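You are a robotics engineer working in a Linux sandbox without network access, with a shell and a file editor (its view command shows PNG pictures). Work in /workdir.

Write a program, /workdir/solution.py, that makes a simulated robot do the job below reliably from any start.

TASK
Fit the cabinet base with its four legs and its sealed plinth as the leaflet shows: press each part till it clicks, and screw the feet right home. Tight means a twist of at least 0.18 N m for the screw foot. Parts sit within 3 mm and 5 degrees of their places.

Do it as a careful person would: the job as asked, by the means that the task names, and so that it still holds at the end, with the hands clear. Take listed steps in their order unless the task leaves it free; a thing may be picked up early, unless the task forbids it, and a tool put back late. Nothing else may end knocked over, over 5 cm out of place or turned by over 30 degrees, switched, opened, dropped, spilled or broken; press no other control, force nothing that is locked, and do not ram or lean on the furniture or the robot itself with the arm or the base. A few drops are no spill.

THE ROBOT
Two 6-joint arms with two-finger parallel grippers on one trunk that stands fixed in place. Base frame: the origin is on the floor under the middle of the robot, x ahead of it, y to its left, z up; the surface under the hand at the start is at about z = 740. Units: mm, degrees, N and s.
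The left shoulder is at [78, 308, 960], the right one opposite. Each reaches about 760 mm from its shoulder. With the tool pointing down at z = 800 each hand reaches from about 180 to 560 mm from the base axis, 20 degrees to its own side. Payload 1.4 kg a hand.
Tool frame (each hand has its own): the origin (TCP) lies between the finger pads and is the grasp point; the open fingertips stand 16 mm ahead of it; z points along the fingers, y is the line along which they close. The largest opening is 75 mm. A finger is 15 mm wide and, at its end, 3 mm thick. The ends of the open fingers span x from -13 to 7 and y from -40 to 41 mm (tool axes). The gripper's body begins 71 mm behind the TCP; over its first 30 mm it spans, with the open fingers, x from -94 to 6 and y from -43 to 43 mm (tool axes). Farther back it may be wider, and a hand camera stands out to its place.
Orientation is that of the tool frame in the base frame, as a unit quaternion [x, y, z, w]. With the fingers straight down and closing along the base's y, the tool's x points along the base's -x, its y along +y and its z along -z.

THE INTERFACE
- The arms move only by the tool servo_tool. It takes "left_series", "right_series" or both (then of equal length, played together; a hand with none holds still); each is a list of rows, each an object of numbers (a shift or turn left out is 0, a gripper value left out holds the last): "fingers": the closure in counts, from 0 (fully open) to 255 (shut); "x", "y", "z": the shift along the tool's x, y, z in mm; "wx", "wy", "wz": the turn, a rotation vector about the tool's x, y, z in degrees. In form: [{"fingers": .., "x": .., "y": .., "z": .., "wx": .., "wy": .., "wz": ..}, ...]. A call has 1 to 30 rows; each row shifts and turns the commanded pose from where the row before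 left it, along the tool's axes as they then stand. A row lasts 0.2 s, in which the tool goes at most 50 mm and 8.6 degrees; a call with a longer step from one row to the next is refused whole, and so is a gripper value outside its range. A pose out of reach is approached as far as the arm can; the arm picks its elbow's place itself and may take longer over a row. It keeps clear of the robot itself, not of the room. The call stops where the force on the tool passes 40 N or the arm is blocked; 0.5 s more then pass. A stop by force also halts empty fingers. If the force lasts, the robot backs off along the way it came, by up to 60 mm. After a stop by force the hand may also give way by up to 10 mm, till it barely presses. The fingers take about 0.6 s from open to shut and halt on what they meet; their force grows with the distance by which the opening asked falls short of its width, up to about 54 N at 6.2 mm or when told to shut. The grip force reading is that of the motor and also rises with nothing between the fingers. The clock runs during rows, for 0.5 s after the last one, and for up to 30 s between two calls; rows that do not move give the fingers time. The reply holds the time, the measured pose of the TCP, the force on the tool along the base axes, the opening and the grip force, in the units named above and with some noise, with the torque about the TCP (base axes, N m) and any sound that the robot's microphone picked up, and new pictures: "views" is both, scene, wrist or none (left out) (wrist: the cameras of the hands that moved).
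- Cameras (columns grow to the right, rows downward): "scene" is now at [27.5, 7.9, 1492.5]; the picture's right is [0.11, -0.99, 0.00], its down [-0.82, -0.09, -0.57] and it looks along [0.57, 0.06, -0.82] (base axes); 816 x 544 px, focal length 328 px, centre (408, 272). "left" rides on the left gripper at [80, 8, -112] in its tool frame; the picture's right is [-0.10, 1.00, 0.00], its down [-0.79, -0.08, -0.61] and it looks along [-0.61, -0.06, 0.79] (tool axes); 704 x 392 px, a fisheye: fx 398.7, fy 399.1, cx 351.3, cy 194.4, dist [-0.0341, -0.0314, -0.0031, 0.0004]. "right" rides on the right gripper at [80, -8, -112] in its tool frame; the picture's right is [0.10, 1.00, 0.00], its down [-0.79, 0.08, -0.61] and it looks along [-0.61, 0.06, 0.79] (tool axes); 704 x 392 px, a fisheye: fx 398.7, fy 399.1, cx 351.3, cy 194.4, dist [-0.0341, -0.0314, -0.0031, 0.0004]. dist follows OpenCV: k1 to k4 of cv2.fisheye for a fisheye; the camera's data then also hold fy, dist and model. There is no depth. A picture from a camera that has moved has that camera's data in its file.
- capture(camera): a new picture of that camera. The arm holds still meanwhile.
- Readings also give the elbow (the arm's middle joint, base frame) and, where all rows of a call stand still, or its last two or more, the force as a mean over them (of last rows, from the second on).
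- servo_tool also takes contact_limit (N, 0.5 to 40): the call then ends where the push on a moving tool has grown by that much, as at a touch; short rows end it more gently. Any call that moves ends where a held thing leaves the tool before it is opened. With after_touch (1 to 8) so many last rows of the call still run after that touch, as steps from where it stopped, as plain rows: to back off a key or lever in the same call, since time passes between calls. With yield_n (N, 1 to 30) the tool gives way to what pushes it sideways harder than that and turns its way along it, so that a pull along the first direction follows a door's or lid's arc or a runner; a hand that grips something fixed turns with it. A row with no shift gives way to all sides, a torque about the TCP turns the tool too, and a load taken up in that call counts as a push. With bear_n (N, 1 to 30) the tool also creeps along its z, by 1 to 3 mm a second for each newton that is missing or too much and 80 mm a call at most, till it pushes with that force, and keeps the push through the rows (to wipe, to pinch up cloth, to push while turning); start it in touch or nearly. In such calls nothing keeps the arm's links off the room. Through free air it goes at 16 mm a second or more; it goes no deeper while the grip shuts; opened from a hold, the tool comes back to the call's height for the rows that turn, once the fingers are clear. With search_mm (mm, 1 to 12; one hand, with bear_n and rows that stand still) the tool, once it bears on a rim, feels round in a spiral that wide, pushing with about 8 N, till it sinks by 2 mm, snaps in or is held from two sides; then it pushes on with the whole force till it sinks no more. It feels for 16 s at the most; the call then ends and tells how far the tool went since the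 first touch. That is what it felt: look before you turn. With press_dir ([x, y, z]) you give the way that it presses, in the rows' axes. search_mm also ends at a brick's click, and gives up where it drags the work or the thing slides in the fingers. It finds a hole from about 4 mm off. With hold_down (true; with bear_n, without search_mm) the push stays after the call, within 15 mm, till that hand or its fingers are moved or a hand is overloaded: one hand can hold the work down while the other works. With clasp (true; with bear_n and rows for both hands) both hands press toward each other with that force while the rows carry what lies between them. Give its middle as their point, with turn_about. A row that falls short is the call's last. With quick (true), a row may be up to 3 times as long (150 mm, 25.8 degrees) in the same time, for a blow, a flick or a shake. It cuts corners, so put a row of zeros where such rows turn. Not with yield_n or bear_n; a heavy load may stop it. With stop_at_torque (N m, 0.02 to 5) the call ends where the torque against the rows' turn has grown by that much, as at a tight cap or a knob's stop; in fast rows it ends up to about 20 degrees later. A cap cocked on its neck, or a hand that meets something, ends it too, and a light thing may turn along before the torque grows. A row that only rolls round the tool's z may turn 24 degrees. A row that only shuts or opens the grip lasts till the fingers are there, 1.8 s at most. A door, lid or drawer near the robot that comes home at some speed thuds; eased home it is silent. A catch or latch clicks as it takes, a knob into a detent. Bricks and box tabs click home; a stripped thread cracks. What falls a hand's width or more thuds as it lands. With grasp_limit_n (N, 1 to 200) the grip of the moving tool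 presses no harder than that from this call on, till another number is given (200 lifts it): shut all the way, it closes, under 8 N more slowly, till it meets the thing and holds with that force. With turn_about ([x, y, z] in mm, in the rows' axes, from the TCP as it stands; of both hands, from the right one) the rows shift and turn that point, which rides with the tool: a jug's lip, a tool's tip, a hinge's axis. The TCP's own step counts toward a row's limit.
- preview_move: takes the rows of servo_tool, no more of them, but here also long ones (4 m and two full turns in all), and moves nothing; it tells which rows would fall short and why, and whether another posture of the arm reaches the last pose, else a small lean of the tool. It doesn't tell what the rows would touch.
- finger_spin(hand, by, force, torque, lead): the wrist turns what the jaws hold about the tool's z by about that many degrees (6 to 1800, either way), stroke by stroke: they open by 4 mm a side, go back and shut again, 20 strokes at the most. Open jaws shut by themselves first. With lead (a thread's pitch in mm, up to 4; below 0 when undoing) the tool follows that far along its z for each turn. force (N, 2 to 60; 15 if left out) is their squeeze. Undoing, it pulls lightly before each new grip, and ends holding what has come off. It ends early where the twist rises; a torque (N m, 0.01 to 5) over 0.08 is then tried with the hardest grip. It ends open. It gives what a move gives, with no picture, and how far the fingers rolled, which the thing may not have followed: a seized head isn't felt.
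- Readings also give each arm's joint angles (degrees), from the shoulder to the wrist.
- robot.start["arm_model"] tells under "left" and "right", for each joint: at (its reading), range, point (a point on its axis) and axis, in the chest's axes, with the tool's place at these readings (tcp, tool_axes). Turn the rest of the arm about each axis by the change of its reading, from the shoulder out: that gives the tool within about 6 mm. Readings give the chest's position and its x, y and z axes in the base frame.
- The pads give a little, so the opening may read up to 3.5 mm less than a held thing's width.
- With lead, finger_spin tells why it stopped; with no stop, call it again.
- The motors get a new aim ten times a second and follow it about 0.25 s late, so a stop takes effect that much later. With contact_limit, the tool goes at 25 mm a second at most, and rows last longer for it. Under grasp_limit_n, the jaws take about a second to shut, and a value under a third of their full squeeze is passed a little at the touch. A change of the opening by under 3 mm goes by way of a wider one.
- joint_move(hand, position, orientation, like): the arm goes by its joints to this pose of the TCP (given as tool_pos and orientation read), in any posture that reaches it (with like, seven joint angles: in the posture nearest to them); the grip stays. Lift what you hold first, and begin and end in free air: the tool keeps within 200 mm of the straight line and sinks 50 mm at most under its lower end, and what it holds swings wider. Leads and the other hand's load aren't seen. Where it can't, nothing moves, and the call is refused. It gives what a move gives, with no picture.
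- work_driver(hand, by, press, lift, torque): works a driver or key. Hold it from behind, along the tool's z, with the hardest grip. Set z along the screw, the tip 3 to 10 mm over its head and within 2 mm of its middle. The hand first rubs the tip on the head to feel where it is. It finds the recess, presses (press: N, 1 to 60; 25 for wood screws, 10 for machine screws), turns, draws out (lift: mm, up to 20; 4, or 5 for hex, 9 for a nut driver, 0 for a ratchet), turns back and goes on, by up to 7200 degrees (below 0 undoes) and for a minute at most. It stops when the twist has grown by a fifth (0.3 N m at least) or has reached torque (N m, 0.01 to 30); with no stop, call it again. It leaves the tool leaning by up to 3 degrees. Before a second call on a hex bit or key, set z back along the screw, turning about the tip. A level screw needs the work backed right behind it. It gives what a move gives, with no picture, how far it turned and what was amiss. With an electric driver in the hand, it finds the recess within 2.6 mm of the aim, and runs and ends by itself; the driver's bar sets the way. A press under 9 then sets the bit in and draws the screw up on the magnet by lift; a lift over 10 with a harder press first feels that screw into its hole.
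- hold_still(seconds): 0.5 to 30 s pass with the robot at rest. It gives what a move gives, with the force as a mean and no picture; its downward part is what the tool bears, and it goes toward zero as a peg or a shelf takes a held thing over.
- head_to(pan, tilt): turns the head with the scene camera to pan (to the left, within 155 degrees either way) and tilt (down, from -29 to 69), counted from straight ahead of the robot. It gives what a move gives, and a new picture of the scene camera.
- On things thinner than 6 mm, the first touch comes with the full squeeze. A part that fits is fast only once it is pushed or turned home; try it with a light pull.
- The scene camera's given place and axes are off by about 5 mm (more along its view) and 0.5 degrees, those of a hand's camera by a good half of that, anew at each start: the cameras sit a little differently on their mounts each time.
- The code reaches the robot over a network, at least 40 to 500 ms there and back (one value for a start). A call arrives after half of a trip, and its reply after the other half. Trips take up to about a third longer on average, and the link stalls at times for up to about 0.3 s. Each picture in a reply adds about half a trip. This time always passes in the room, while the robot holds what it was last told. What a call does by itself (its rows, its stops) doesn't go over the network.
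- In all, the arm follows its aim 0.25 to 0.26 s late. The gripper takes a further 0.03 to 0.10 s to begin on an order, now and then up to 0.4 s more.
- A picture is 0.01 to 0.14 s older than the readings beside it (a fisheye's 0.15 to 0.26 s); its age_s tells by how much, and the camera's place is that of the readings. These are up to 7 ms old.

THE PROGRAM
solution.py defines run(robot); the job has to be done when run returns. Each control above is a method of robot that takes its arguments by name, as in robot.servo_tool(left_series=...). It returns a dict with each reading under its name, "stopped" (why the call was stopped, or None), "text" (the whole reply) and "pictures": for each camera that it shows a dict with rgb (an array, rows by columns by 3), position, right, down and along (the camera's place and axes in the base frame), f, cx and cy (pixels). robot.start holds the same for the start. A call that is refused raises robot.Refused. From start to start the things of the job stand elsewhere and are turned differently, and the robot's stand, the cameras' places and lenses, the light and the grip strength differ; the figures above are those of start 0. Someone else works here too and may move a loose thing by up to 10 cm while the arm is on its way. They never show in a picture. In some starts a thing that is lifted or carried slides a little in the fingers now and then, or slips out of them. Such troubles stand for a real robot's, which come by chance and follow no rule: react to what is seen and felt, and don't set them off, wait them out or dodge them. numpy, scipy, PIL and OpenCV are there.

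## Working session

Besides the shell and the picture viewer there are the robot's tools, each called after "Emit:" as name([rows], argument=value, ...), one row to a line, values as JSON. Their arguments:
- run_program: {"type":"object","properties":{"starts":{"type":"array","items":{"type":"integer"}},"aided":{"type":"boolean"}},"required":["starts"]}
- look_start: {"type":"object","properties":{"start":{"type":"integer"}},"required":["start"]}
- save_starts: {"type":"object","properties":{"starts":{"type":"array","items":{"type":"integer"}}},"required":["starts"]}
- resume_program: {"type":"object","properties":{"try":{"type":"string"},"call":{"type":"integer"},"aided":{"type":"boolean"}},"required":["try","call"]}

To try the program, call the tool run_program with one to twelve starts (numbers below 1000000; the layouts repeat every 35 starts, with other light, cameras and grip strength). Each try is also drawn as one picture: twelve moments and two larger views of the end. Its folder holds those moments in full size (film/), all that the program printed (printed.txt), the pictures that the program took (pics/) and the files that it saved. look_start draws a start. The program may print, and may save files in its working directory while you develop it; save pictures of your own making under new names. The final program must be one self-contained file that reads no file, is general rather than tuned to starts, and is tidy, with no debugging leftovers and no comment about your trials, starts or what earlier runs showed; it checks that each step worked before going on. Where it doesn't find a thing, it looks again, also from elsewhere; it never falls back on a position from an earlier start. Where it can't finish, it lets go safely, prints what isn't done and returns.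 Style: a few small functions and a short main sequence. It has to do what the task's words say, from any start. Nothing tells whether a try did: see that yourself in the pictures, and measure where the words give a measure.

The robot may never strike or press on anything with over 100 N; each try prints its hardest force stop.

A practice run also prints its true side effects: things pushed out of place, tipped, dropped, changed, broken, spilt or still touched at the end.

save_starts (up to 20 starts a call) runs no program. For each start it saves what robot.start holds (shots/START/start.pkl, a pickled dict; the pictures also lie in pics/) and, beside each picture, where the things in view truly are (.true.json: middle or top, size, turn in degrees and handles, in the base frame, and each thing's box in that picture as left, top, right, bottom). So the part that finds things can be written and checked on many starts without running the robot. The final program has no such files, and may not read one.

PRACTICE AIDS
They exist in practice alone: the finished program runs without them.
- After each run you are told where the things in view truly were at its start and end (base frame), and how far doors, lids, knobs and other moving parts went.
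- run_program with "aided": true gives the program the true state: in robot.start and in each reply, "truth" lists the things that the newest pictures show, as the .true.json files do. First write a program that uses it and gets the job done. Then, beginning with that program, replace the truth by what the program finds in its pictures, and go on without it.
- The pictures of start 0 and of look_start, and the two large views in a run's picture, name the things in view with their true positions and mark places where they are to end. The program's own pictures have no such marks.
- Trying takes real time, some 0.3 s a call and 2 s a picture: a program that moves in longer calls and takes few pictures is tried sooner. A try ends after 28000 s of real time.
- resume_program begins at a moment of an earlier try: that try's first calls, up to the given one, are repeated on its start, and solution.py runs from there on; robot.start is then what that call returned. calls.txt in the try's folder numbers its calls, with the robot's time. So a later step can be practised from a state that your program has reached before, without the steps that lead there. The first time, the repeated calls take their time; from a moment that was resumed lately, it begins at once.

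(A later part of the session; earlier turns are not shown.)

```bash
cd /workdir && cat src/h_grasp.py src/i_insert.py
```

```text
# ---------------------------------------------------------------- picking things up

@dataclass(eq=False)
class Grip:
    T: np.ndarray   # the tool's pose in the thing's frame
    width: float
    cost: float

    @property
    def opening(self):
        return min(OPEN, self.width + 20)


def grips_at(point, width, pitches, yaws=(0,), cost=0):
    return [Grip(shift(point) @ downward(yaw, pitch) @ shift(-PINCH), width, cost + abs(pitch) / 2)
            for yaw, pitch in product(yaws, pitches)]


def grips_along(shape, height, width, yaws):
    """Grips across a long thing with the fingertips at a height; the hand may lean further near an end."""
    body = hand_balls(width)[-13:]
    grips = [grip for x, pitch in product(range(-80, 81, 40), range(-30, 71, 10))
             for grip in grips_at((x, 0, height + min(7 + abs(pitch) / 10, 10)), width, [pitch], yaws, abs(x) / 2)]
    return [grip for grip in grips if (shape.distance(carry(grip.T, body[:, :3])) > body[:, 3]).all()]


STEEP = range(-30, 61, 15)
GRIPS = {SOCKET: grips_at(9.5 * Z, 38, range(-40, 71, 10)) + grips_at(-5.5 * Z, 56, range(60, 301, 10)),
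         TUBE: grips_at(24 * Z, 32, range(-135, 136, 15)),
         FOOT: grips_at(13 * Z, 51, range(-180, 180, 10)),
         CLIP: grips_at(2.5 * Z, 39.5, STEEP, (70, 90, 110, 250, 270, 290))
         + grips_at((0, 8.7, 2.5), 57, STEEP, (0, 180)),
         BOARD: grips_along(BOARD, 20, 16, (0, 180)),
         STRIP: grips_along(STRIP, -5, 20, (0,))}
SYMMETRIES = {SOCKET: SPINS, TUBE: SPINS, FOOT: SPINS, CLIP: [np.eye(4), turn(Y * 180)],
              BOARD: [np.eye(4)], STRIP: [np.eye(4), turn(Z * 180)]}


def above(T, height):
    """A tool pose raised in the plane between its fingers."""
    return shift(height * unit(Z - T[:3, 1] * T[2, 1])) @ T


def awkwardness(bench, arm, T, opening, ignore, rise):
    """A cost for working at a tool pose, coming from some way above it (infinite: impossible)."""
    if T[2, 2] > -0.3 or abs(T[2, 1]) > 0.6 or arm.joints_for(T, 4) is None:
        return np.inf
    postures = [arm.joints_for(above(T, up), 4) for up in (0, rise / 2, rise)]
    if any(q is None for q in postures):
        return np.inf
    balls = np.array([arm.balls(q, opening) for q in postures])
    tips = norm(balls[0, :, :3] - T[:3, 3], axis=1) < 55
    gap = min(bench.clearance(balls[:, tips], ignore).min() + 5, bench.clearance(balls[:, ~tips], ignore).min())
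    if gap < 4:
        return np.inf
    room = np.min([np.array(postures) - arm.limits[0], arm.limits[1] - postures])
    stretch = max(0, -30 - min(q[2] for q in postures))
    sight = np.linspace(carry(T, arm.mount[:3, 3]), carry(T, 28 * X) - 30 * Z, 14)[:10]
    blind = bench.clearance(np.c_[sight, [4] * 10], ignore) < 0
    return 100 / min(gap, 15) + 100 / room + stretch + abs(postures[0][4:]).sum() / 15 + 40 * blind


def ways_to_hold(bench, thing, T, rise=50, holds=None, swing=0):
    """For each (arm, grip) that can take or leave a thing at a pose, and swing it by an angle there:
    the least cost, and that one of the thing's equivalent poses which has it."""
    ways = {}
    for arm, grip in holds or product(bench.arms, GRIPS[thing.shape]):
        for same in (T @ symmetry for symmetry in SYMMETRIES[thing.shape]):
            cost = awkwardness(bench, arm, same @ grip.T, grip.opening, [thing], rise) + grip.cost / 2
            if swing and cost < np.inf:
                cost = max(cost, awkwardness(bench, arm, same @ turn(-Z * swing) @ grip.T, grip.opening, [thing], 30))
            if cost < ways.get((arm, grip), [np.inf])[0]:
                ways[arm, grip] = cost, same
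    return ways


SLIPS = np.array([shift(PINCH + (x, 0, z)) @ turn(Y * angle) @ shift(-PINCH)
                  for x, z, _ in disc(12, 1.5) for angle in (-12, -6, 0, 6, 12)])


def check_grip(bench, arm, views):
    """Sees how the held thing sits in the fingers; the first view is the arm's own."""
    shape, to_tool, views = arm.held.shape, inv(views[0].tool), [copy(view) for view in views]
    screens = [Thing(part.shape, to_tool @ part.T) for part in bench.all(TUBE, CLIP, FOOT) if not shape.rings]
    spread = 1, 5, 1 + 3 * (shape is CLIP and arm.width < 45), 5, 0.5 * len(views) ** 2, 5
    for view in views:
        view.T = to_tool @ view.T
    found = fit(views, shape, arm.grip, np.repeat((0.6, 0.3), 3) if shape is FOOT else spread, (4, 3, 2), screens)
    for angle in (-7.5, 0, 7.5) if shape in (FOOT, CLIP) else (0,):
        for _, guess in likeliest(views, shape, arm.grip @ turn(Z * angle), SLIPS, 2, 3, screens):
            slipped = fit(views, shape, guess, spread, (7, 5, 3, 2, 2), screens, arm.grip)
            doubt = 0.01 + apart(slipped.T, found.T) * (0.01 if shape.rings else 0.003)
            found = slipped if slipped.support > found.support + doubt else found
    [show(f'h{k}', v, [(shape, found.T)]) for k, v in enumerate(views)]; print('  inhand', round(found.support, 2), untwist(inv(arm.grip) @ found.T), arm.width)  #DBG
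    if found.support < (0.38 if len(views) == 1 else 0.25):
        raise Setback(f"the {shape.name} has moved in the fingers")
    arm.grip = found.T


def approach(bench, arm, T):
    """Takes the open hand to above a pose, with the other arm out of the way."""
    park(bench, bench.other(arm))
    travel(bench, arm, arm.reach(above(T, 50)), OPEN)


def look_again(bench, arm, thing):
    """Sees from close by exactly where a loose thing is."""
    view, shape, screens = arm.look(), thing.shape, bench.around(thing)
    poses = [slide(view, shape, thing.T @ turn(Z * angle), 30, 1.5, screens)[1]
             for angle in ((-7.5, 0, 7.5) if shape.rings else (0,))]
    spread = (3, 3, 3, 6, 6, 1.5) if shape in LEGS else (0.3, 0.3, 3 if shape.rings else 0.5, 4, 4, 1)
    found = best_fit(fit([view], shape, T, spread, screens=screens, prior=thing.T) for T in [thing.T, *poses])
    show('p', view, [(shape, found.T)]); print('pick', shape.name, arm.side, thing.at, round(tilt(thing.T)), round(found.support, 2), untwist(inv(thing.T) @ found.T))  #DBG
    if found.support < 0.33:
        raise bench.lose(thing)
    thing.T = aligned(found.T[:3, 3], found.T[:3, 2], thing.T[:3, 1]) if shape in LEGS else found.T


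def take_hold(bench, arm, thing, grip):
    goal, arm.clicks = thing.T @ grip.T, thing.clicks
    arm.move(above(goal, 9), 8, grip.opening)
    arm.move(goal, 2)
    arm.settle(goal)
    if apart(arm.tool, goal) > 5:
        raise bench.lose(thing)
    arm.set_fingers(0)
    arm.send([], rest=2)
    print('  grip', arm.width, untwist(inv(thing.T @ grip.T) @ arm.tool))  #DBG
    if abs(arm.width + 1 - grip.width) > 4:
        raise bench.lose(thing)
    miss = carry(inv(arm.tool) @ thing.T, grip.T[:3, 3])
    arm.held, arm.grip, arm.span = thing, shift(miss * [1, 0, 1]) @ inv(grip.T), arm.width
    if thing.shape in LEGS:   # the fingers square a round thing up
        arm.grip = aligned(arm.grip[:3, 3] * [1, 0, 1], arm.grip[:3, 2] * [1, 0, 1], arm.grip[:3, 1])


def pick_up(bench, arm, thing, grip):
    approach(bench, arm, thing.T @ grip.T)
    look_again(bench, arm, thing)
    take_hold(bench, arm, thing, grip)
    arm.move(above(arm.tool, 45), 8)
    if thing.shape.rings:
        check_grip(bench, arm, [arm.look()])


def withdraw(arm, rise=50):
    """Lifts the hand, or draws it back where it cannot reach any higher."""
    paths = (arm.line(arm.tool, above(arm.tool @ shift(-back * Z), rise - back)) for back in (0, rise / 2, rise))
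    arm.follow(next(filter(None, paths), []))


def let_go(arm):
    """Eases off, opens the fingers and lifts them clear."""
    arm.relax()
    tool = arm.tool
    arm.set_fingers(arm.width + 20)
    if arm.held:
        arm.held.T, arm.held.clicks, arm.held = tool @ arm.grip, arm.clicks, None
    withdraw(arm)


# ---------------------------------------------------------------- changing the grip

RESTS = {SOCKET: (27, 113), TUBE: (0, 93), FOOT: (52,)}   # the tilts at which parts lie still


def resting_places(bench, thing):
    """Some random poses in which a thing would rest on a free part of the bench."""
    shape, bare = thing.shape, KDTree(bench.bare[:, :2])
    supports = [None] * 8 + bench.all(PANEL) + bench.all(TRAY) * (not shape.rings)
    for support in CHANCE.choice(supports, 3000):
        spot = carry(support.T, CHANCE.uniform(-1, 1, 3) * [60, 30, 0]) if support else CHANCE.choice(bench.bare)
        T = standing(shape, turn(Z * CHANCE.uniform(0, 360)) @ turn(Y * CHANCE.choice(RESTS.get(shape, [0]))), spot)
        points = carry(T, shape.points[::10])
        if support or bare.query((points[:, None] + disc(25, 25))[..., :2])[0].max() < 12:
            if all(other.shape.distance(carry(inv(other.T), points)).min() > 25
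                   for other in bench.things if other not in (thing, support)):
                yield T


def set_down(bench, arm, T):
    """Leaves the held thing at rest in a pose."""
    travel(bench, arm, arm.reach(above(T @ inv(arm.grip), 40)))
    arm.hop(shift(4 * Z) @ T @ inv(arm.grip))
    arm.move(shift(-5 * Z) @ arm.tool, 1.5, load=0)
    thing = arm.held
    let_go(arm)
    thing.T, thing.seat = T, None


def cheapest(first, second):
    """The least cost of a hold that two sets of ways have in common, and that hold."""
    return min(((first[hold][0] + second[hold][0], hold) for hold in first if hold in second),
               key=lambda way: way[0], default=(np.inf, None))


def put_aside(bench, arm):
    """Sets the held thing down wherever there is room."""
    hold = arm, Grip(inv(arm.grip), arm.width, 0)
    for k, T in enumerate(resting_places(bench, arm.held)):
        ways = ways_to_hold(bench, arm.held, T, 50, [hold])
        if ways and ways[hold][0] + tilt(T) < 30 + k / 5:
            return set_down(bench, arm, ways[hold][1])
    raise Setback(f"there is no room to put the {arm.held.shape.name} down")


def drag_nearer(bench, thing):
    """Lays the shut fingers on top of a thing that is too far away to grip, and draws it nearer."""
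    arm = min(bench.arms, key=lambda arm: norm(arm.base - thing.at))
    outward = unit((thing.at - arm.base) * [1, 1, 0])
    points = carry(thing.T, thing.shape.points)
    top = points[points[:, 2] > points[:, 2].max() - 3]
    spot = 0.3 * top.mean(0) + 0.7 * top[np.argmin(top @ outward)]
    for pitch, roll in product(range(40, 73, 4), (-90, 90, -70, 70)):
        start = shift(spot) @ downward(heading(outward), pitch) @ turn(Z * roll) @ shift(-14 * Z)
        end = shift(-70 * outward) @ start
        path = arm.line(start, end, 4, 2)
        if path and arm.joints_for(start, 2) is not None and bench.clearance([arm.balls(q, 0) for q in path], [thing]).min() > 4:
            print('drag', pitch, roll)  #DBG
            park(bench, bench.other(arm))
            travel(bench, arm, arm.reach(shift(30 * Z) @ start), 0)
            arm.move(start, 4, load=0)
            arm.follow(path, load=arm.lead_for(path[0], 14 * Z, -2 * Z))
            arm.move(shift(50 * Z) @ end)
            return


def fetch(bench, thing):
    """Takes a thing that no proper grip suits with a skewed or shallow one, and puts it somewhere handier."""
    skews = np.array([0, 10, 15 * (thing.shape in LEGS), 14, 0, 16])
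    for scale in np.linspace(0.5, 1.3, 10):
        grips = [Grip(grip.T @ twist(scale * CHANCE.uniform(-skews, skews)), grip.width, 0)
                 for grip in CHANCE.choice(GRIPS[thing.shape], 1500)]
        grips = [grip for grip in grips
                 if thing.shape.distance(carry(grip.T, 12 * Z + np.outer((-1, 1), Y) * (grip.width / 2 - 0.7))).max() < 0]
        ways = ways_to_hold(bench, thing, thing.T, 50, product(bench.arms, grips))
        if ways:
            (arm, grip), (_, thing.T) = min(ways.items(), key=lambda way: way[1][0])
            print('fetch', scale, len(ways), arm.side, untwist(grip.T), 180 - tilt(thing.T @ grip.T))  #DBG
            pick_up(bench, arm, thing, grip)
            return put_aside(bench, arm)
    drag_nearer(bench, thing)
    raise bench.lose(thing)


def regrip(bench, thing, now, wanted):
    """Puts a thing down so that it comes nearer to being held in one of the wanted ways."""
    onward, hold = dict(wanted), None
    for k, T in zip(range(150 if now else 0), resting_places(bench, thing)):
        ways = ways_to_hold(bench, thing, T)
        rest = 100 + tilt(T) / 2 + cheapest(ways, onward)[0]
        for hold, (cost, same) in ways.items():
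            if cost + rest < onward.get(hold, [np.inf])[0]:
                onward[hold] = cost + rest, same
        cost, hold = cheapest(now, onward)
        if cost < 200 + 6 * k:
            break
    if hold is None:
        return fetch(bench, thing)
    print('regrip', k, round(cost), hold[0].side, round(180 - tilt(hold[1].T)), hold[1].width, onward[hold][1][:3, 3], round(tilt(onward[hold][1])))  #DBG
    thing.T = now[hold][1]
    pick_up(bench, hold[0], thing, hold[1])
    set_down(bench, hold[0], onward[hold][1])


# ---------------------------------------------------------------- putting a part in its seat

PLINTH = [93.3 * Y]
SEATS = {shape: [shift(place + height * Z) for place in places] for shape, height, places in (   # in the leaflet's order
    (SOCKET, 6.5, HOLES), (TUBE, 45, HOLES), (CLIP, 36, HOLES[:2]), (FOOT, 82, HOLES), (BOARD, 46, PLINTH), (STRIP, 91, PLINTH))}
DEPTH = {SOCKET: 11, TUBE: 17, CLIP: 55.5, FOOT: 21.5, BOARD: 13.5, STRIP: 8}   # how far a part goes in


def offset(bench, arm, seat):
    """How far the held thing's lower end is from its place in the seat."""
    tip = arm.held.shape.bottom * Z
    return carry(arm.tool @ arm.grip, tip) - carry(bench.panel.T @ seat, tip)


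def landmarks(bench, arm, view, screens):
    """What a view shows of the panel and of the leg nearest to a hand, or of all legs once they are
    finished, as one shape."""
    hole = min(carry(bench.panel.T, HOLES), key=lambda hole: norm(hole - arm.tool[:3, 3]))
    parts = [part for part in bench.all(*LEGS) if part.home]
    if len(parts) < sum(len(SEATS[shape]) for shape in LEGS):
        parts = [part for part in parts if norm(part.at - hole) < 60]
    edges = [seen_edges(view, part.shape, bench.panel.T @ part.seat, set(screens) - {part})[::step]
             for part, step in [(bench.panel, 1), *product(parts, [1 + len(parts) // 4])]]
    return Shape("landmarks", boxes=PANEL.boxes, step=99, marks=moved_edges(np.vstack(edges), inv(bench.panel.T)))


def panel_in(bench, arm, view):
    """The panel's pose as a view of an arm's work has it; a view that shows little of it may leave it as it is."""
    if arm.held:
        arm.held.T = arm.tool @ arm.grip
    screens = [thing for thing in bench.around(bench.panel) if thing.shape not in (TRAY, LEAFLET)]
    found = fit([view], landmarks(bench, arm, view, screens), bench.panel.T, (0.3, 0.3, 0.5, 3, 3, 1),
                (12, 8, 5, 3, 2), prior=level(bench.panel.T, TABLE + 18))
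    show('t', view, [(landmarks(bench, arm, view, screens), found.T)]); print('  panel', round(found.support, 2), found.count, untwist(inv(bench.panel.T) @ found.T))  #DBG
    if found.support > 0.42:
        return found.T
    if found.count > 70:
        raise Setback("the panel is not where it was")
    return bench.panel.T


def look_at_work(bench, arm):
    """The views of a working hand and of one that watches it, brought into register on the panel."""
    views = [arm.look()]
    bench.move_panel(panel_in(bench, arm, views[0]))
    if bench.other(arm).watching:
        views.append(arm.hide_in(bench.other(arm).look()))
        views[1].T = bench.panel.T @ inv(panel_in(bench, arm, views[1])) @ views[1].T
    return views


def post_watcher(bench, arm, thing):
    """Takes the other hand, if it can, to where it best sees what the working hand sees worst:
    how far along that hand's line of sight a thing is from the panel."""
    watcher, screens = bench.other(arm), bench.around(thing)
    blank, frame = watcher.look(), aligned(thing.at, Z, arm.tool[:3, 1])

    def merit(q):
        view = copy(blank)
        view.T, view.free = watcher.camera_at(q), cv2.erode(blank.free, np.ones((25, 25)))
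        sets = seen_edges(arm.hide_in(view), thing.shape, thing.T, screens), seen_edges(view, PANEL, bench.panel.T, [thing])
        shown, panel = ((edge_slopes(view, edges, frame)[:, 3] ** 2).sum() for edges in sets)
        return min(shown, 200) * min(panel, 50) * min(len(sets[1]), 100)

    points = [thing.at - 20 * Z] if thing.shape.rings else carry(thing.T, np.outer((-130, 0, 130), X))
    postures = [q for point in points for q in vantages(bench, watcher, point, (230, 300, 380), 35, range(-40, 41, 20))]
    for q in sorted(postures, key=merit)[:-9:-1]:
        with suppress(Setback):
            print('watch', len(postures), q, round(merit(q)), carry(inv(thing.T), watcher.camera_at(q)[:3, 3]))  #DBG
            travel(bench, watcher, q, OPEN)
            watcher.watching = True
            return


def ways_into(bench, thing, seat, holds=None):
    """The ways to hold a thing in a seat with the hand's camera looking down on it."""
    ways = ways_to_hold(bench, thing, bench.panel.T @ seat, DEPTH[thing.shape] + 25, holds, FIRST_TURN * (thing.shape is FOOT))
    return {hold: way for hold, way in ways.items() if (way[1] @ hold[1].T)[2, 0] > -0.8}


def hover(bench, arm, seat):
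    """Brings the held thing above its seat; gives the handiest of the seat's equivalent poses."""
    thing, hold = arm.held, (arm, Grip(inv(arm.grip), arm.width, 0))
    ways = ways_into(bench, thing, seat, [hold])
    if not ways:
        raise Setback(f"the {thing.shape.name} sits badly in the fingers")
    place, stand_off = ways[hold][1], 15 * Y * (thing.shape is BOARD)
    travel(bench, arm, arm.reach(shift((DEPTH[thing.shape] + 25) * Z) @ place @ shift(stand_off) @ inv(arm.grip)))
    seat, thing.T = inv(bench.panel.T) @ place, arm.tool @ arm.grip
    if not thing.shape.rings and not bench.other(arm).watching:
        post_watcher(bench, arm, thing)
    check_grip(bench, arm, look_at_work(bench, arm))
    return seat


def misfit(bench, arm, seat):
    """How far sideways of their places the held thing's ends are."""
    shape = arm.held.shape
    ends = [shape.bottom * Z] if shape.rings else [115 * X, -115 * X]
    return norm((carry(arm.tool @ arm.grip, ends) - carry(bench.panel.T @ seat, ends))[:, :2], axis=1).max()


def enter(bench, arm, seat):
    """Dips the held thing into the seat's mouth, trying round about it until it slips in."""
    shape, depth, clicks = arm.held.shape, DEPTH[arm.held.shape], arm.clicks
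    for k in range(12):
        poised = shift((depth + 4) * Z + carry(turn(Z * 137.5 * k), np.sqrt(max(k - 1, 0)) * X)) @ seat
        for _ in range(5):
            arm.hop(bench.panel.T @ poised @ inv(arm.grip))
            if misfit(bench, arm, poised) < 1.2:
                check_grip(arm, look_at_work(bench, arm))
            state(bench, arm, poised, 'poised')  #DBG
            if misfit(bench, arm, poised) < 0.9:
                break
        arm.move(shift(-(9 + offset(bench, arm, poised)[2]) * Z) @ arm.tool, 1.5, load=0)
        state(bench, arm, seat, f'dip {k}')  #DBG
        arm.send([arm.aim + arm.lead_for(arm.q, carry(arm.grip, shape.bottom * Z), -(7 if shape is STRIP else 3) * Z)])
        state(bench, arm, seat, f'bear {k}')  #DBG
        miss = offset(bench, arm, seat)
        if thread_takes(bench, arm, seat) if shape is FOOT else arm.clicks > clicks or miss[2] < depth - 4 and norm(miss[:2]) < 4:
            return
        arm.relax()
        if k == 0 and not bench.other(arm).watching:
            post_watcher(bench, arm, arm.held)
    raise Setback(f"the {shape.name} does not go in")


def push(bench, arm, seat, force):
    """Bears down on the held thing with a force, following it down."""
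    height = max(offset(bench, arm, seat)[2] - 3, 0)
    q = arm.reach(shift(height * Z) @ bench.panel.T @ seat @ inv(arm.grip))
    arm.send([q + arm.lead_for(q, carry(arm.grip, arm.held.shape.bottom * Z), -force * Z)] * 2)
    state(bench, arm, seat, f'push {force}')  #DBG


def press_home(bench, arm, seat, clicks):
    """Presses harder and harder until there are more than so many clicks, or the thing is at its stop."""
    if offset(bench, arm, seat)[2] > 12:
        arm.move(shift(5 * Z) @ bench.panel.T @ seat @ inv(arm.grip), 5, load=0)
    for force in range(4, 13 if arm.held.shape in (CLIP, BOARD) and bench.panel.at[1] < -20 else 29, 4):
        if arm.clicks <= clicks:
            push(bench, arm, seat, force)
    return arm.clicks > clicks


def looks_home(bench, arm, thing):
    """Sees where a thing is in its seat, and whether that is right home."""
    views, shape, screens = look_at_work(bench, arm), thing.shape, bench.around(thing)
    home, fits = bench.panel.T @ thing.seat, []
    heights = [shift(up * Z) for up in np.arange(-1, DEPTH[shape] + 2)]
    spread = (0.3, 0.3, 5, 0.5, 0.5, 4) if shape.rings else (1, 1, 0.5, 1, 1, 3)
    for angle in range(-180, 180, 6) if shape is CLIP else [0]:
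        for _, T in likeliest(views, shape, home @ turn(Z * angle), heights, 2, 1, screens):
            fits.append((fit(views, shape, T, spread, (5, 3, 2), screens), 1 if angle else 1.06))
    found = max(fits, key=lambda item: (item[0].support - 0.3) * item[0].count * item[1])[0]
    [show(f'f{k}', v, [(shape, found.T)]) for k, v in enumerate(views)]; print('  inspect', shape.name, round(found.support, 2), found.count, untwist(inv(home) @ found.T), tr(shape, home[:3, 3]))  #DBG
    if found.support < 0.33:
        if len(views) > 1:
            raise bench.lose(thing)
        thing.T = home
        return False
    thing.T, (_, slope, yaw, _, _, height) = found.T, untwist(inv(home) @ found.T)
    return height + 2 * abs(slope) * (not shape.rings) < 2.2 and abs(yaw) * (shape is CLIP) < 2
```

```bash
cd /workdir && cat src/j_screw.py src/k_main.py; cat dev/ed.py; cat dev/mk.sh; cat dev/m0.py
```

```text
# ---------------------------------------------------------------- screwing a foot home

LEAD = 5.0      # mm a turn
THREAD = 1400   # how far a started foot turns until it is home
TIGHT = 0.42    # N m as read, which leaves the 0.18 asked for a wide margin for the joints' friction


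def spin(arm, T, grip, angle, step, lead=0.0):
    """As much as can be reached of the path that turns a grip clockwise about a pose's axis."""
    path = []
    for turned in np.linspace(0, angle, int(abs(angle) / step) + 2)[1:]:
        q = arm.joints_for(T @ twist([0, 0, -turned, 0, 0, -turned * lead / 360]) @ grip, 1)
        if q is None:
            break
        path.append(q)
    return path


def thread_takes(bench, arm, seat):
    """Gives the held foot a first turn and tries it with a light pull."""
    foot, clicks = shift(-1 * Z) @ arm.tool @ arm.grip, arm.clicks
    arm.follow(spin(arm, foot, inv(arm.grip), 40, 6, LEAD), load=arm.lead_for(arm.q, PINCH, -3 * Z))
    state(bench, arm, seat, 'turned')  #DBG
    start, started = arm.tool, inv(bench.panel.T) @ arm.tool @ arm.grip
    arm.relax()
    for lift in range(3, 12, 2):
        arm.move(shift(lift * Z) @ start, 2, load=0)
        state(bench, arm, seat, 'pulled')  #DBG
        if arm.clicks < clicks:   # the pull has drawn the tube out of its socket's catch
            if not press_home(bench, arm, started, arm.clicks):
                min(bench.all(TUBE), key=lambda tube: apart(tube.T, foot)).home = False
            return True
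        if arm.tool[2, 3] > start[2, 3] + 2.2:
            return False
        if arm.force[2] < -4.5:
            break
    return True


def longest_stroke(bench, foot):
    """The arm and the grip (in the seat's frame) that can turn a foot furthest, and how far."""
    strokes, home = [], bench.panel.T @ foot.seat
    for arm, grip in product(bench.arms, grips_at(13 * Z, 51, range(-15, 61, 15))):
        tools = [turn(-Z * angle) @ grip.T for angle in range(0, 360, 10)]
        free = [awkwardness(bench, arm, home @ tool, 70, [foot], 40) < 70 for tool in tools]
        strokes += [(arm, tool, 10 * (2 * free + [False])[k:].index(False) - 10 - grip.cost) for k, tool in enumerate(tools)]
    arm, tool, angle = max(strokes, key=lambda stroke: stroke[2])
    if angle < 20:
        raise Setback("there is no room to turn a foot")
    return arm, tool, angle


def wind(arm, path, free):
    """Turns the gripped foot along a path of single degrees, briskly while it is known to run free
    and then feeling its way; gives the angle turned and whether the foot bears the twist."""
    turned, step, stiff = 0, max(free, 2), 0
    while turned < len(path) - 1:
        goal = min(turned + step, len(path) - 1)
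        if arm.follow(path[goal:turned:-8][::-1], load=arm.lead_for(path[goal], PINCH, -3 * Z), stop_at_torque=0.6):
            turned, step, stiff = int(np.argmin(norm(np.array(path) - arm.q, axis=1))), 2, stiff + 11
        else:
            turned, stiff = goal, stiff + min(step, 6) * (arm.torque[2] > 0.25)
            step = int(np.clip(35 * (TIGHT - arm.torque[2]), 1, min(step + 2, 12)))
        print('    wind', turned, arm.torque[2], stiff, (arm.aim - arm.q)[5].round(1), arm.force)  #DBG
        if stiff > 32 or stiff and arm.torque[2] > TIGHT:
            return turned, True
    return turned, False


def screw_home(bench, foot):
    """Screws a started foot in, stroke by stroke, until it is down and tight; one that turns
    on and on has missed its thread and is started anew."""
    arm, tool, stroke = longest_stroke(bench, foot)
    print('stroke', arm.side, stroke, tilt(tool))  #DBG
    park(bench, bench.other(arm))
    travel(bench, arm, arm.reach(above(bench.panel.T @ foot.seat @ tool, 40)), 70)
    while not foot.home:
        look_at_work(bench, arm)
        foot.T = shift(max(THREAD - foot.turned, 0) * LEAD / 360 * Z) @ bench.panel.T @ foot.seat
        arm.settle(foot.T @ tool)
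        arm.set_fingers(0)
        print('  foot', foot.turned, arm.width, tr(FOOT, foot.at))  #DBG
        if abs(arm.width - 50) > 5:
            raise bench.lose(foot)
        if foot.turned > THREAD + 500:
            arm.held, arm.grip, arm.span, foot.turned = foot, inv(tool), arm.width, 0
            withdraw(arm, 35)
            enter(bench, arm, hover(bench, arm, foot.seat))
            return let_go(arm)
        turned, tight = wind(arm, [arm.q] + spin(arm, foot.T, tool, stroke, 1, LEAD), THREAD - 60 - foot.turned)
        foot.turned += turned
        arm.relax()
        arm.set_fingers(70)
        if tight and foot.turned < THREAD - 150:
            raise Setback("a foot is stiff before it is home")
        if not tight:
            arm.follow(spin(arm, foot.T @ twist([0, 0, -turned, 0, 0, -turned * LEAD / 360]), tool, -turned, 8))
        foot.home = tight
    withdraw(arm)


# ---------------------------------------------------------------- the job

PATIENCE = 20   # how many setbacks are put up with


def set_up(bench):
    """Finds the panel, calibrates on it and notes what the hands have to keep off."""
    bench.things, bench.scene_error = bench.all(STAND), np.eye(4)
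    for arm in bench.arms:
        park(bench, arm)
    scene = bench.scene()
    seen = find_panel(scene)
    if seen is None:
        bench.robot.head_to(pan=CHANCE.uniform(-15, 15), tilt=CHANCE.uniform(50, 65))
        raise Setback("the base panel is not to be seen")
    bench.panel = Thing(PANEL, seen, np.eye(4))
    bench.things.append(bench.panel)
    calibrate(bench, scene)
    scene = overview(bench)
    seen = find_panel(scene)
    if seen is None or apart(seen, bench.panel.T) > 8:
        raise Setback("the base panel has been moved")
    find_furnishings(bench, scene)


def choose(bench, shape):
    """Shares the loose parts of a kind out among their seats; gives the next part and its seat, each
    with the ways to hold the part there.  Tall parts go to the least handy seats first."""
    things = [thing for thing in bench.all(shape) if thing.seat is None]
    seats = [seat for seat in SEATS[shape] if not any(thing.seat is seat for thing in bench.all(shape))]
    if not things:
        raise Setback(f"no {shape.name} is to be seen")
    now = [ways_to_hold(bench, thing, thing.T) for thing in things]
    astray = [thing for thing in things if (abs(carry(inv(bench.panel.T), thing.at)) < 140).all()]
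    then = [ways_to_hold(bench, (astray + things)[0], bench.panel.T @ seat, DEPTH[shape] + 25) for seat in seats]
    costs = np.array([[min(cheapest(first, second)[0], 300) for second in then] for first in now])
    order = min(permutations(range(len(seats)), len(things)), key=lambda order: costs[range(len(things)), order].sum())
    pairs = [(things[i] not in astray, len(then[k]) * (-1 if shape is SOCKET else 1), i, k)
             for i, k in enumerate(order) if then[k]]
    print('choose', shape.name, costs.round().tolist(), [len(w) for w in now], [len(w) for w in then], order)  #DBG
    if not pairs:
        raise Setback(f"the place for a {shape.name} cannot be reached")
    *_, i, k = min(pairs)
    return things[i], now[i], seats[k], then[k]


def draw_near(bench, arm):
    """Slides the panel towards the robot by the held socket, if its far seats are hard to reach."""
    wanted = max(carry(bench.panel.T, PLINTH)[0, 0] - 515, carry(bench.panel.T, HOLES)[:, 0].max() - 545)
    rim, way = carry(bench.panel.T, PANEL.points * [1, 1, 0] - 5 * Z), 0
    fitted = [thing for thing in bench.things if thing.seat is not None]

    def gap(way):
        return bench.clearance(np.c_[rim - way * X, 0 * rim[:, 0]], fitted)

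    while way < wanted and gap(way + 5) > min(6, gap(0) - 2) and awkwardness(
            bench, arm, shift(-(way + 5) * X) @ arm.tool, 60, [bench.panel], 50) < 100:
        way += 5
    if way > 20:
        arm.relax()
        before = arm.tool
        arm.move(shift(-way * X) @ before, 5, load=0)
        bench.move_panel(level(arm.tool @ inv(before) @ bench.panel.T, TABLE + 18))
        print('drawn', wanted, way, untwist(bench.panel.T), arm.force, arm.torque)  #DBG


def finish(bench, arm, place):
    """Presses the held part home, lets go of it and, unless it has clicked, looks at it."""
    thing = arm.held
    if press_home(bench, arm, place, 0) and thing.shape is SOCKET:
        draw_near(bench, arm)
    let_go(arm)
    if arm.clicks < 1 and not looks_home(bench, arm, thing):
        raise Setback(f"a {thing.shape.name} is not quite home")
    thing.T, thing.home = bench.panel.T @ thing.seat, True


def put_in(bench, shape):
    """Brings a loose part into its seat; a foot is only started in its thread."""
    for _ in range(6):
        thing, now, seat, then = choose(bench, shape)
        hold = cheapest(now, then)[1]
        if hold:
            break
        regrip(bench, thing, now, then)
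    else:
        raise Setback(f"no grip was found for a {shape.name}")
    (arm, grip), thing.T = hold, now[hold][1]
    print('plan', shape.name, arm.side, seat[:2, 3], 'pitch', round(180 - tilt(grip.T)), grip.T[:3, 3], grip.width)  #DBG
    pick_up(bench, arm, thing, grip)
    arm.clicks, place = 0, hover(bench, arm, seat)
    thing.seat = seat
    enter(bench, arm, place)
    return let_go(arm) if shape is FOOT else finish(bench, arm, place)


def put_right(bench, thing):
    """Presses a part again that is not home yet; a clip or the board is lifted and put in anew."""
    ways = ways_to_hold(bench, thing, bench.panel.T @ thing.seat)
    if not ways:
        raise Setback(f"the {thing.shape.name} cannot be reached")
    (arm, grip), (_, same) = min(ways.items(), key=lambda way: way[1][0])
    symmetry, loose = inv(bench.panel.T @ thing.seat) @ same, thing.shape in (CLIP, BOARD)
    approach(bench, arm, shift((thing.at - same[:3, 3]) * Z) @ same @ grip.T)
    post_watcher(bench, arm, thing)
    thing.home = looks_home(bench, arm, thing) and loose
    if not thing.home:
        thing.T = pose(same[:3, :3], thing.at) if thing.shape in LEGS else thing.T @ symmetry
        take_hold(bench, arm, thing, grip)
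        arm.clicks, place = 0, thing.seat @ symmetry
        if loose:
            arm.move(above(arm.tool, DEPTH[thing.shape] + 25 - offset(bench, arm, place)[2]), 5)
            enter(bench, arm, hover(bench, arm, thing.seat))
        finish(bench, arm, place)


def fit_next(bench, shape):
    """Takes the next step with the parts of a kind."""
    thing = next((thing for thing in bench.all(shape) if thing.seat is not None and not thing.home), None)
    if thing is None:
        put_in(bench, shape)
    elif shape is FOOT:
        screw_home(bench, thing)
    else:
        put_right(bench, thing)


def free_hands(bench):
    """Puts down what the hands still hold, and parks them."""
    for arm in sorted(bench.arms, key=lambda arm: arm.held is not None):
        thing = arm.held
        arm.send([])
        if thing and abs(arm.width - arm.span) < 5 and not (thing.seat is not None and arm.clicks > 0):
            arm.relax()
            withdraw(arm, 50 + 25 * (thing.shape is CLIP))
            put_aside(bench, arm)
        elif thing or arm.tool[2, 3] < TABLE + 140:
            let_go(arm)
            if thing and thing.seat is None:
                bench.lose(thing)
        park(bench, arm)


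def unfinished(bench):
    return [shape for shape, seats in SEATS.items() if sum(thing.home for thing in bench.all(shape)) < len(seats)]


def work(bench):
    """Goes on with the job from where it stands."""
    if not bench.all(TRAY):
        set_up(bench)
    free_hands(bench)
    while unfinished(bench):
        shape = unfinished(bench)[0]
        if not shape.rings:   # long parts show better now that the small ones have been cleared away
            bench.things = [thing for thing in bench.things if thing.shape is not shape or thing.seat is not None]
        take_stock(bench, shape)
        checkpoint(bench)  #DBG
        fit_next(bench, shape)


def run(robot):
    bench = Bench(robot)
    bench = resume(robot, bench)  #DBG
    for _ in range(PATIENCE):
        try:
            work(bench)
            break
        except (Setback, robot.Refused, ValueError) as setback:
            print("Setback:", setback)
            print(traceback.format_exc().count('File'), [f.name for f in traceback.extract_tb(setback.__traceback__)])  #DBG
    for _ in range(3):
        with suppress(Setback, robot.Refused):
            free_hands(bench)
            break
    left = ", ".join(shape.name for shape in unfinished(bench))
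    print(f"Not done: {left}" if left else "The legs and the plinth are fitted.")
def sub(p,*pairs):
    p='/workdir/src/'+[f for f in __import__('os').listdir('/workdir/src') if f.startswith(p)][0] if len(p)==1 else p
    s=open(p).read()
    for a,b in pairs:
        assert a in s,(p,a)
        s=s.replace(a,b)
    open(p,'w').write(s)
def fn(p,name,new):
    """replace a top-level function"""
    import re
    p='/workdir/src/'+[f for f in __import__('os').listdir('/workdir/src') if f.startswith(p)][0]
    s=open(p).read(); a=s.index(f'\ndef {name}(')+1; m=re.search(r'\n\n\n',s[a:]); b=a+m.start()+1 if m else len(s)
    open(p,'w').write(s[:a]+new+s[b:] if new else s[:a]+s[b+2:])
#!/bin/bash
# mk.sh main.py [state.pkl]
cd /workdir; cat src/*.py dev/rec.py dev/x.py > solution.py
if [ -n "$2" ]; then python3 -c "
import pickle,base64
S=pickle.load(open('$2','rb')); S['arm_model']=pickle.load(open('shots/0/start.pkl','rb'))['arm_model']
print('import base64; STATE=pickle.loads(base64.b64decode(%r))'%base64.b64encode(pickle.dumps(S)))" >> solution.py; fi
cat $1 >> solution.py; python3 -m py_compile solution.py
TMAX=2800; PATIENCE=8
```

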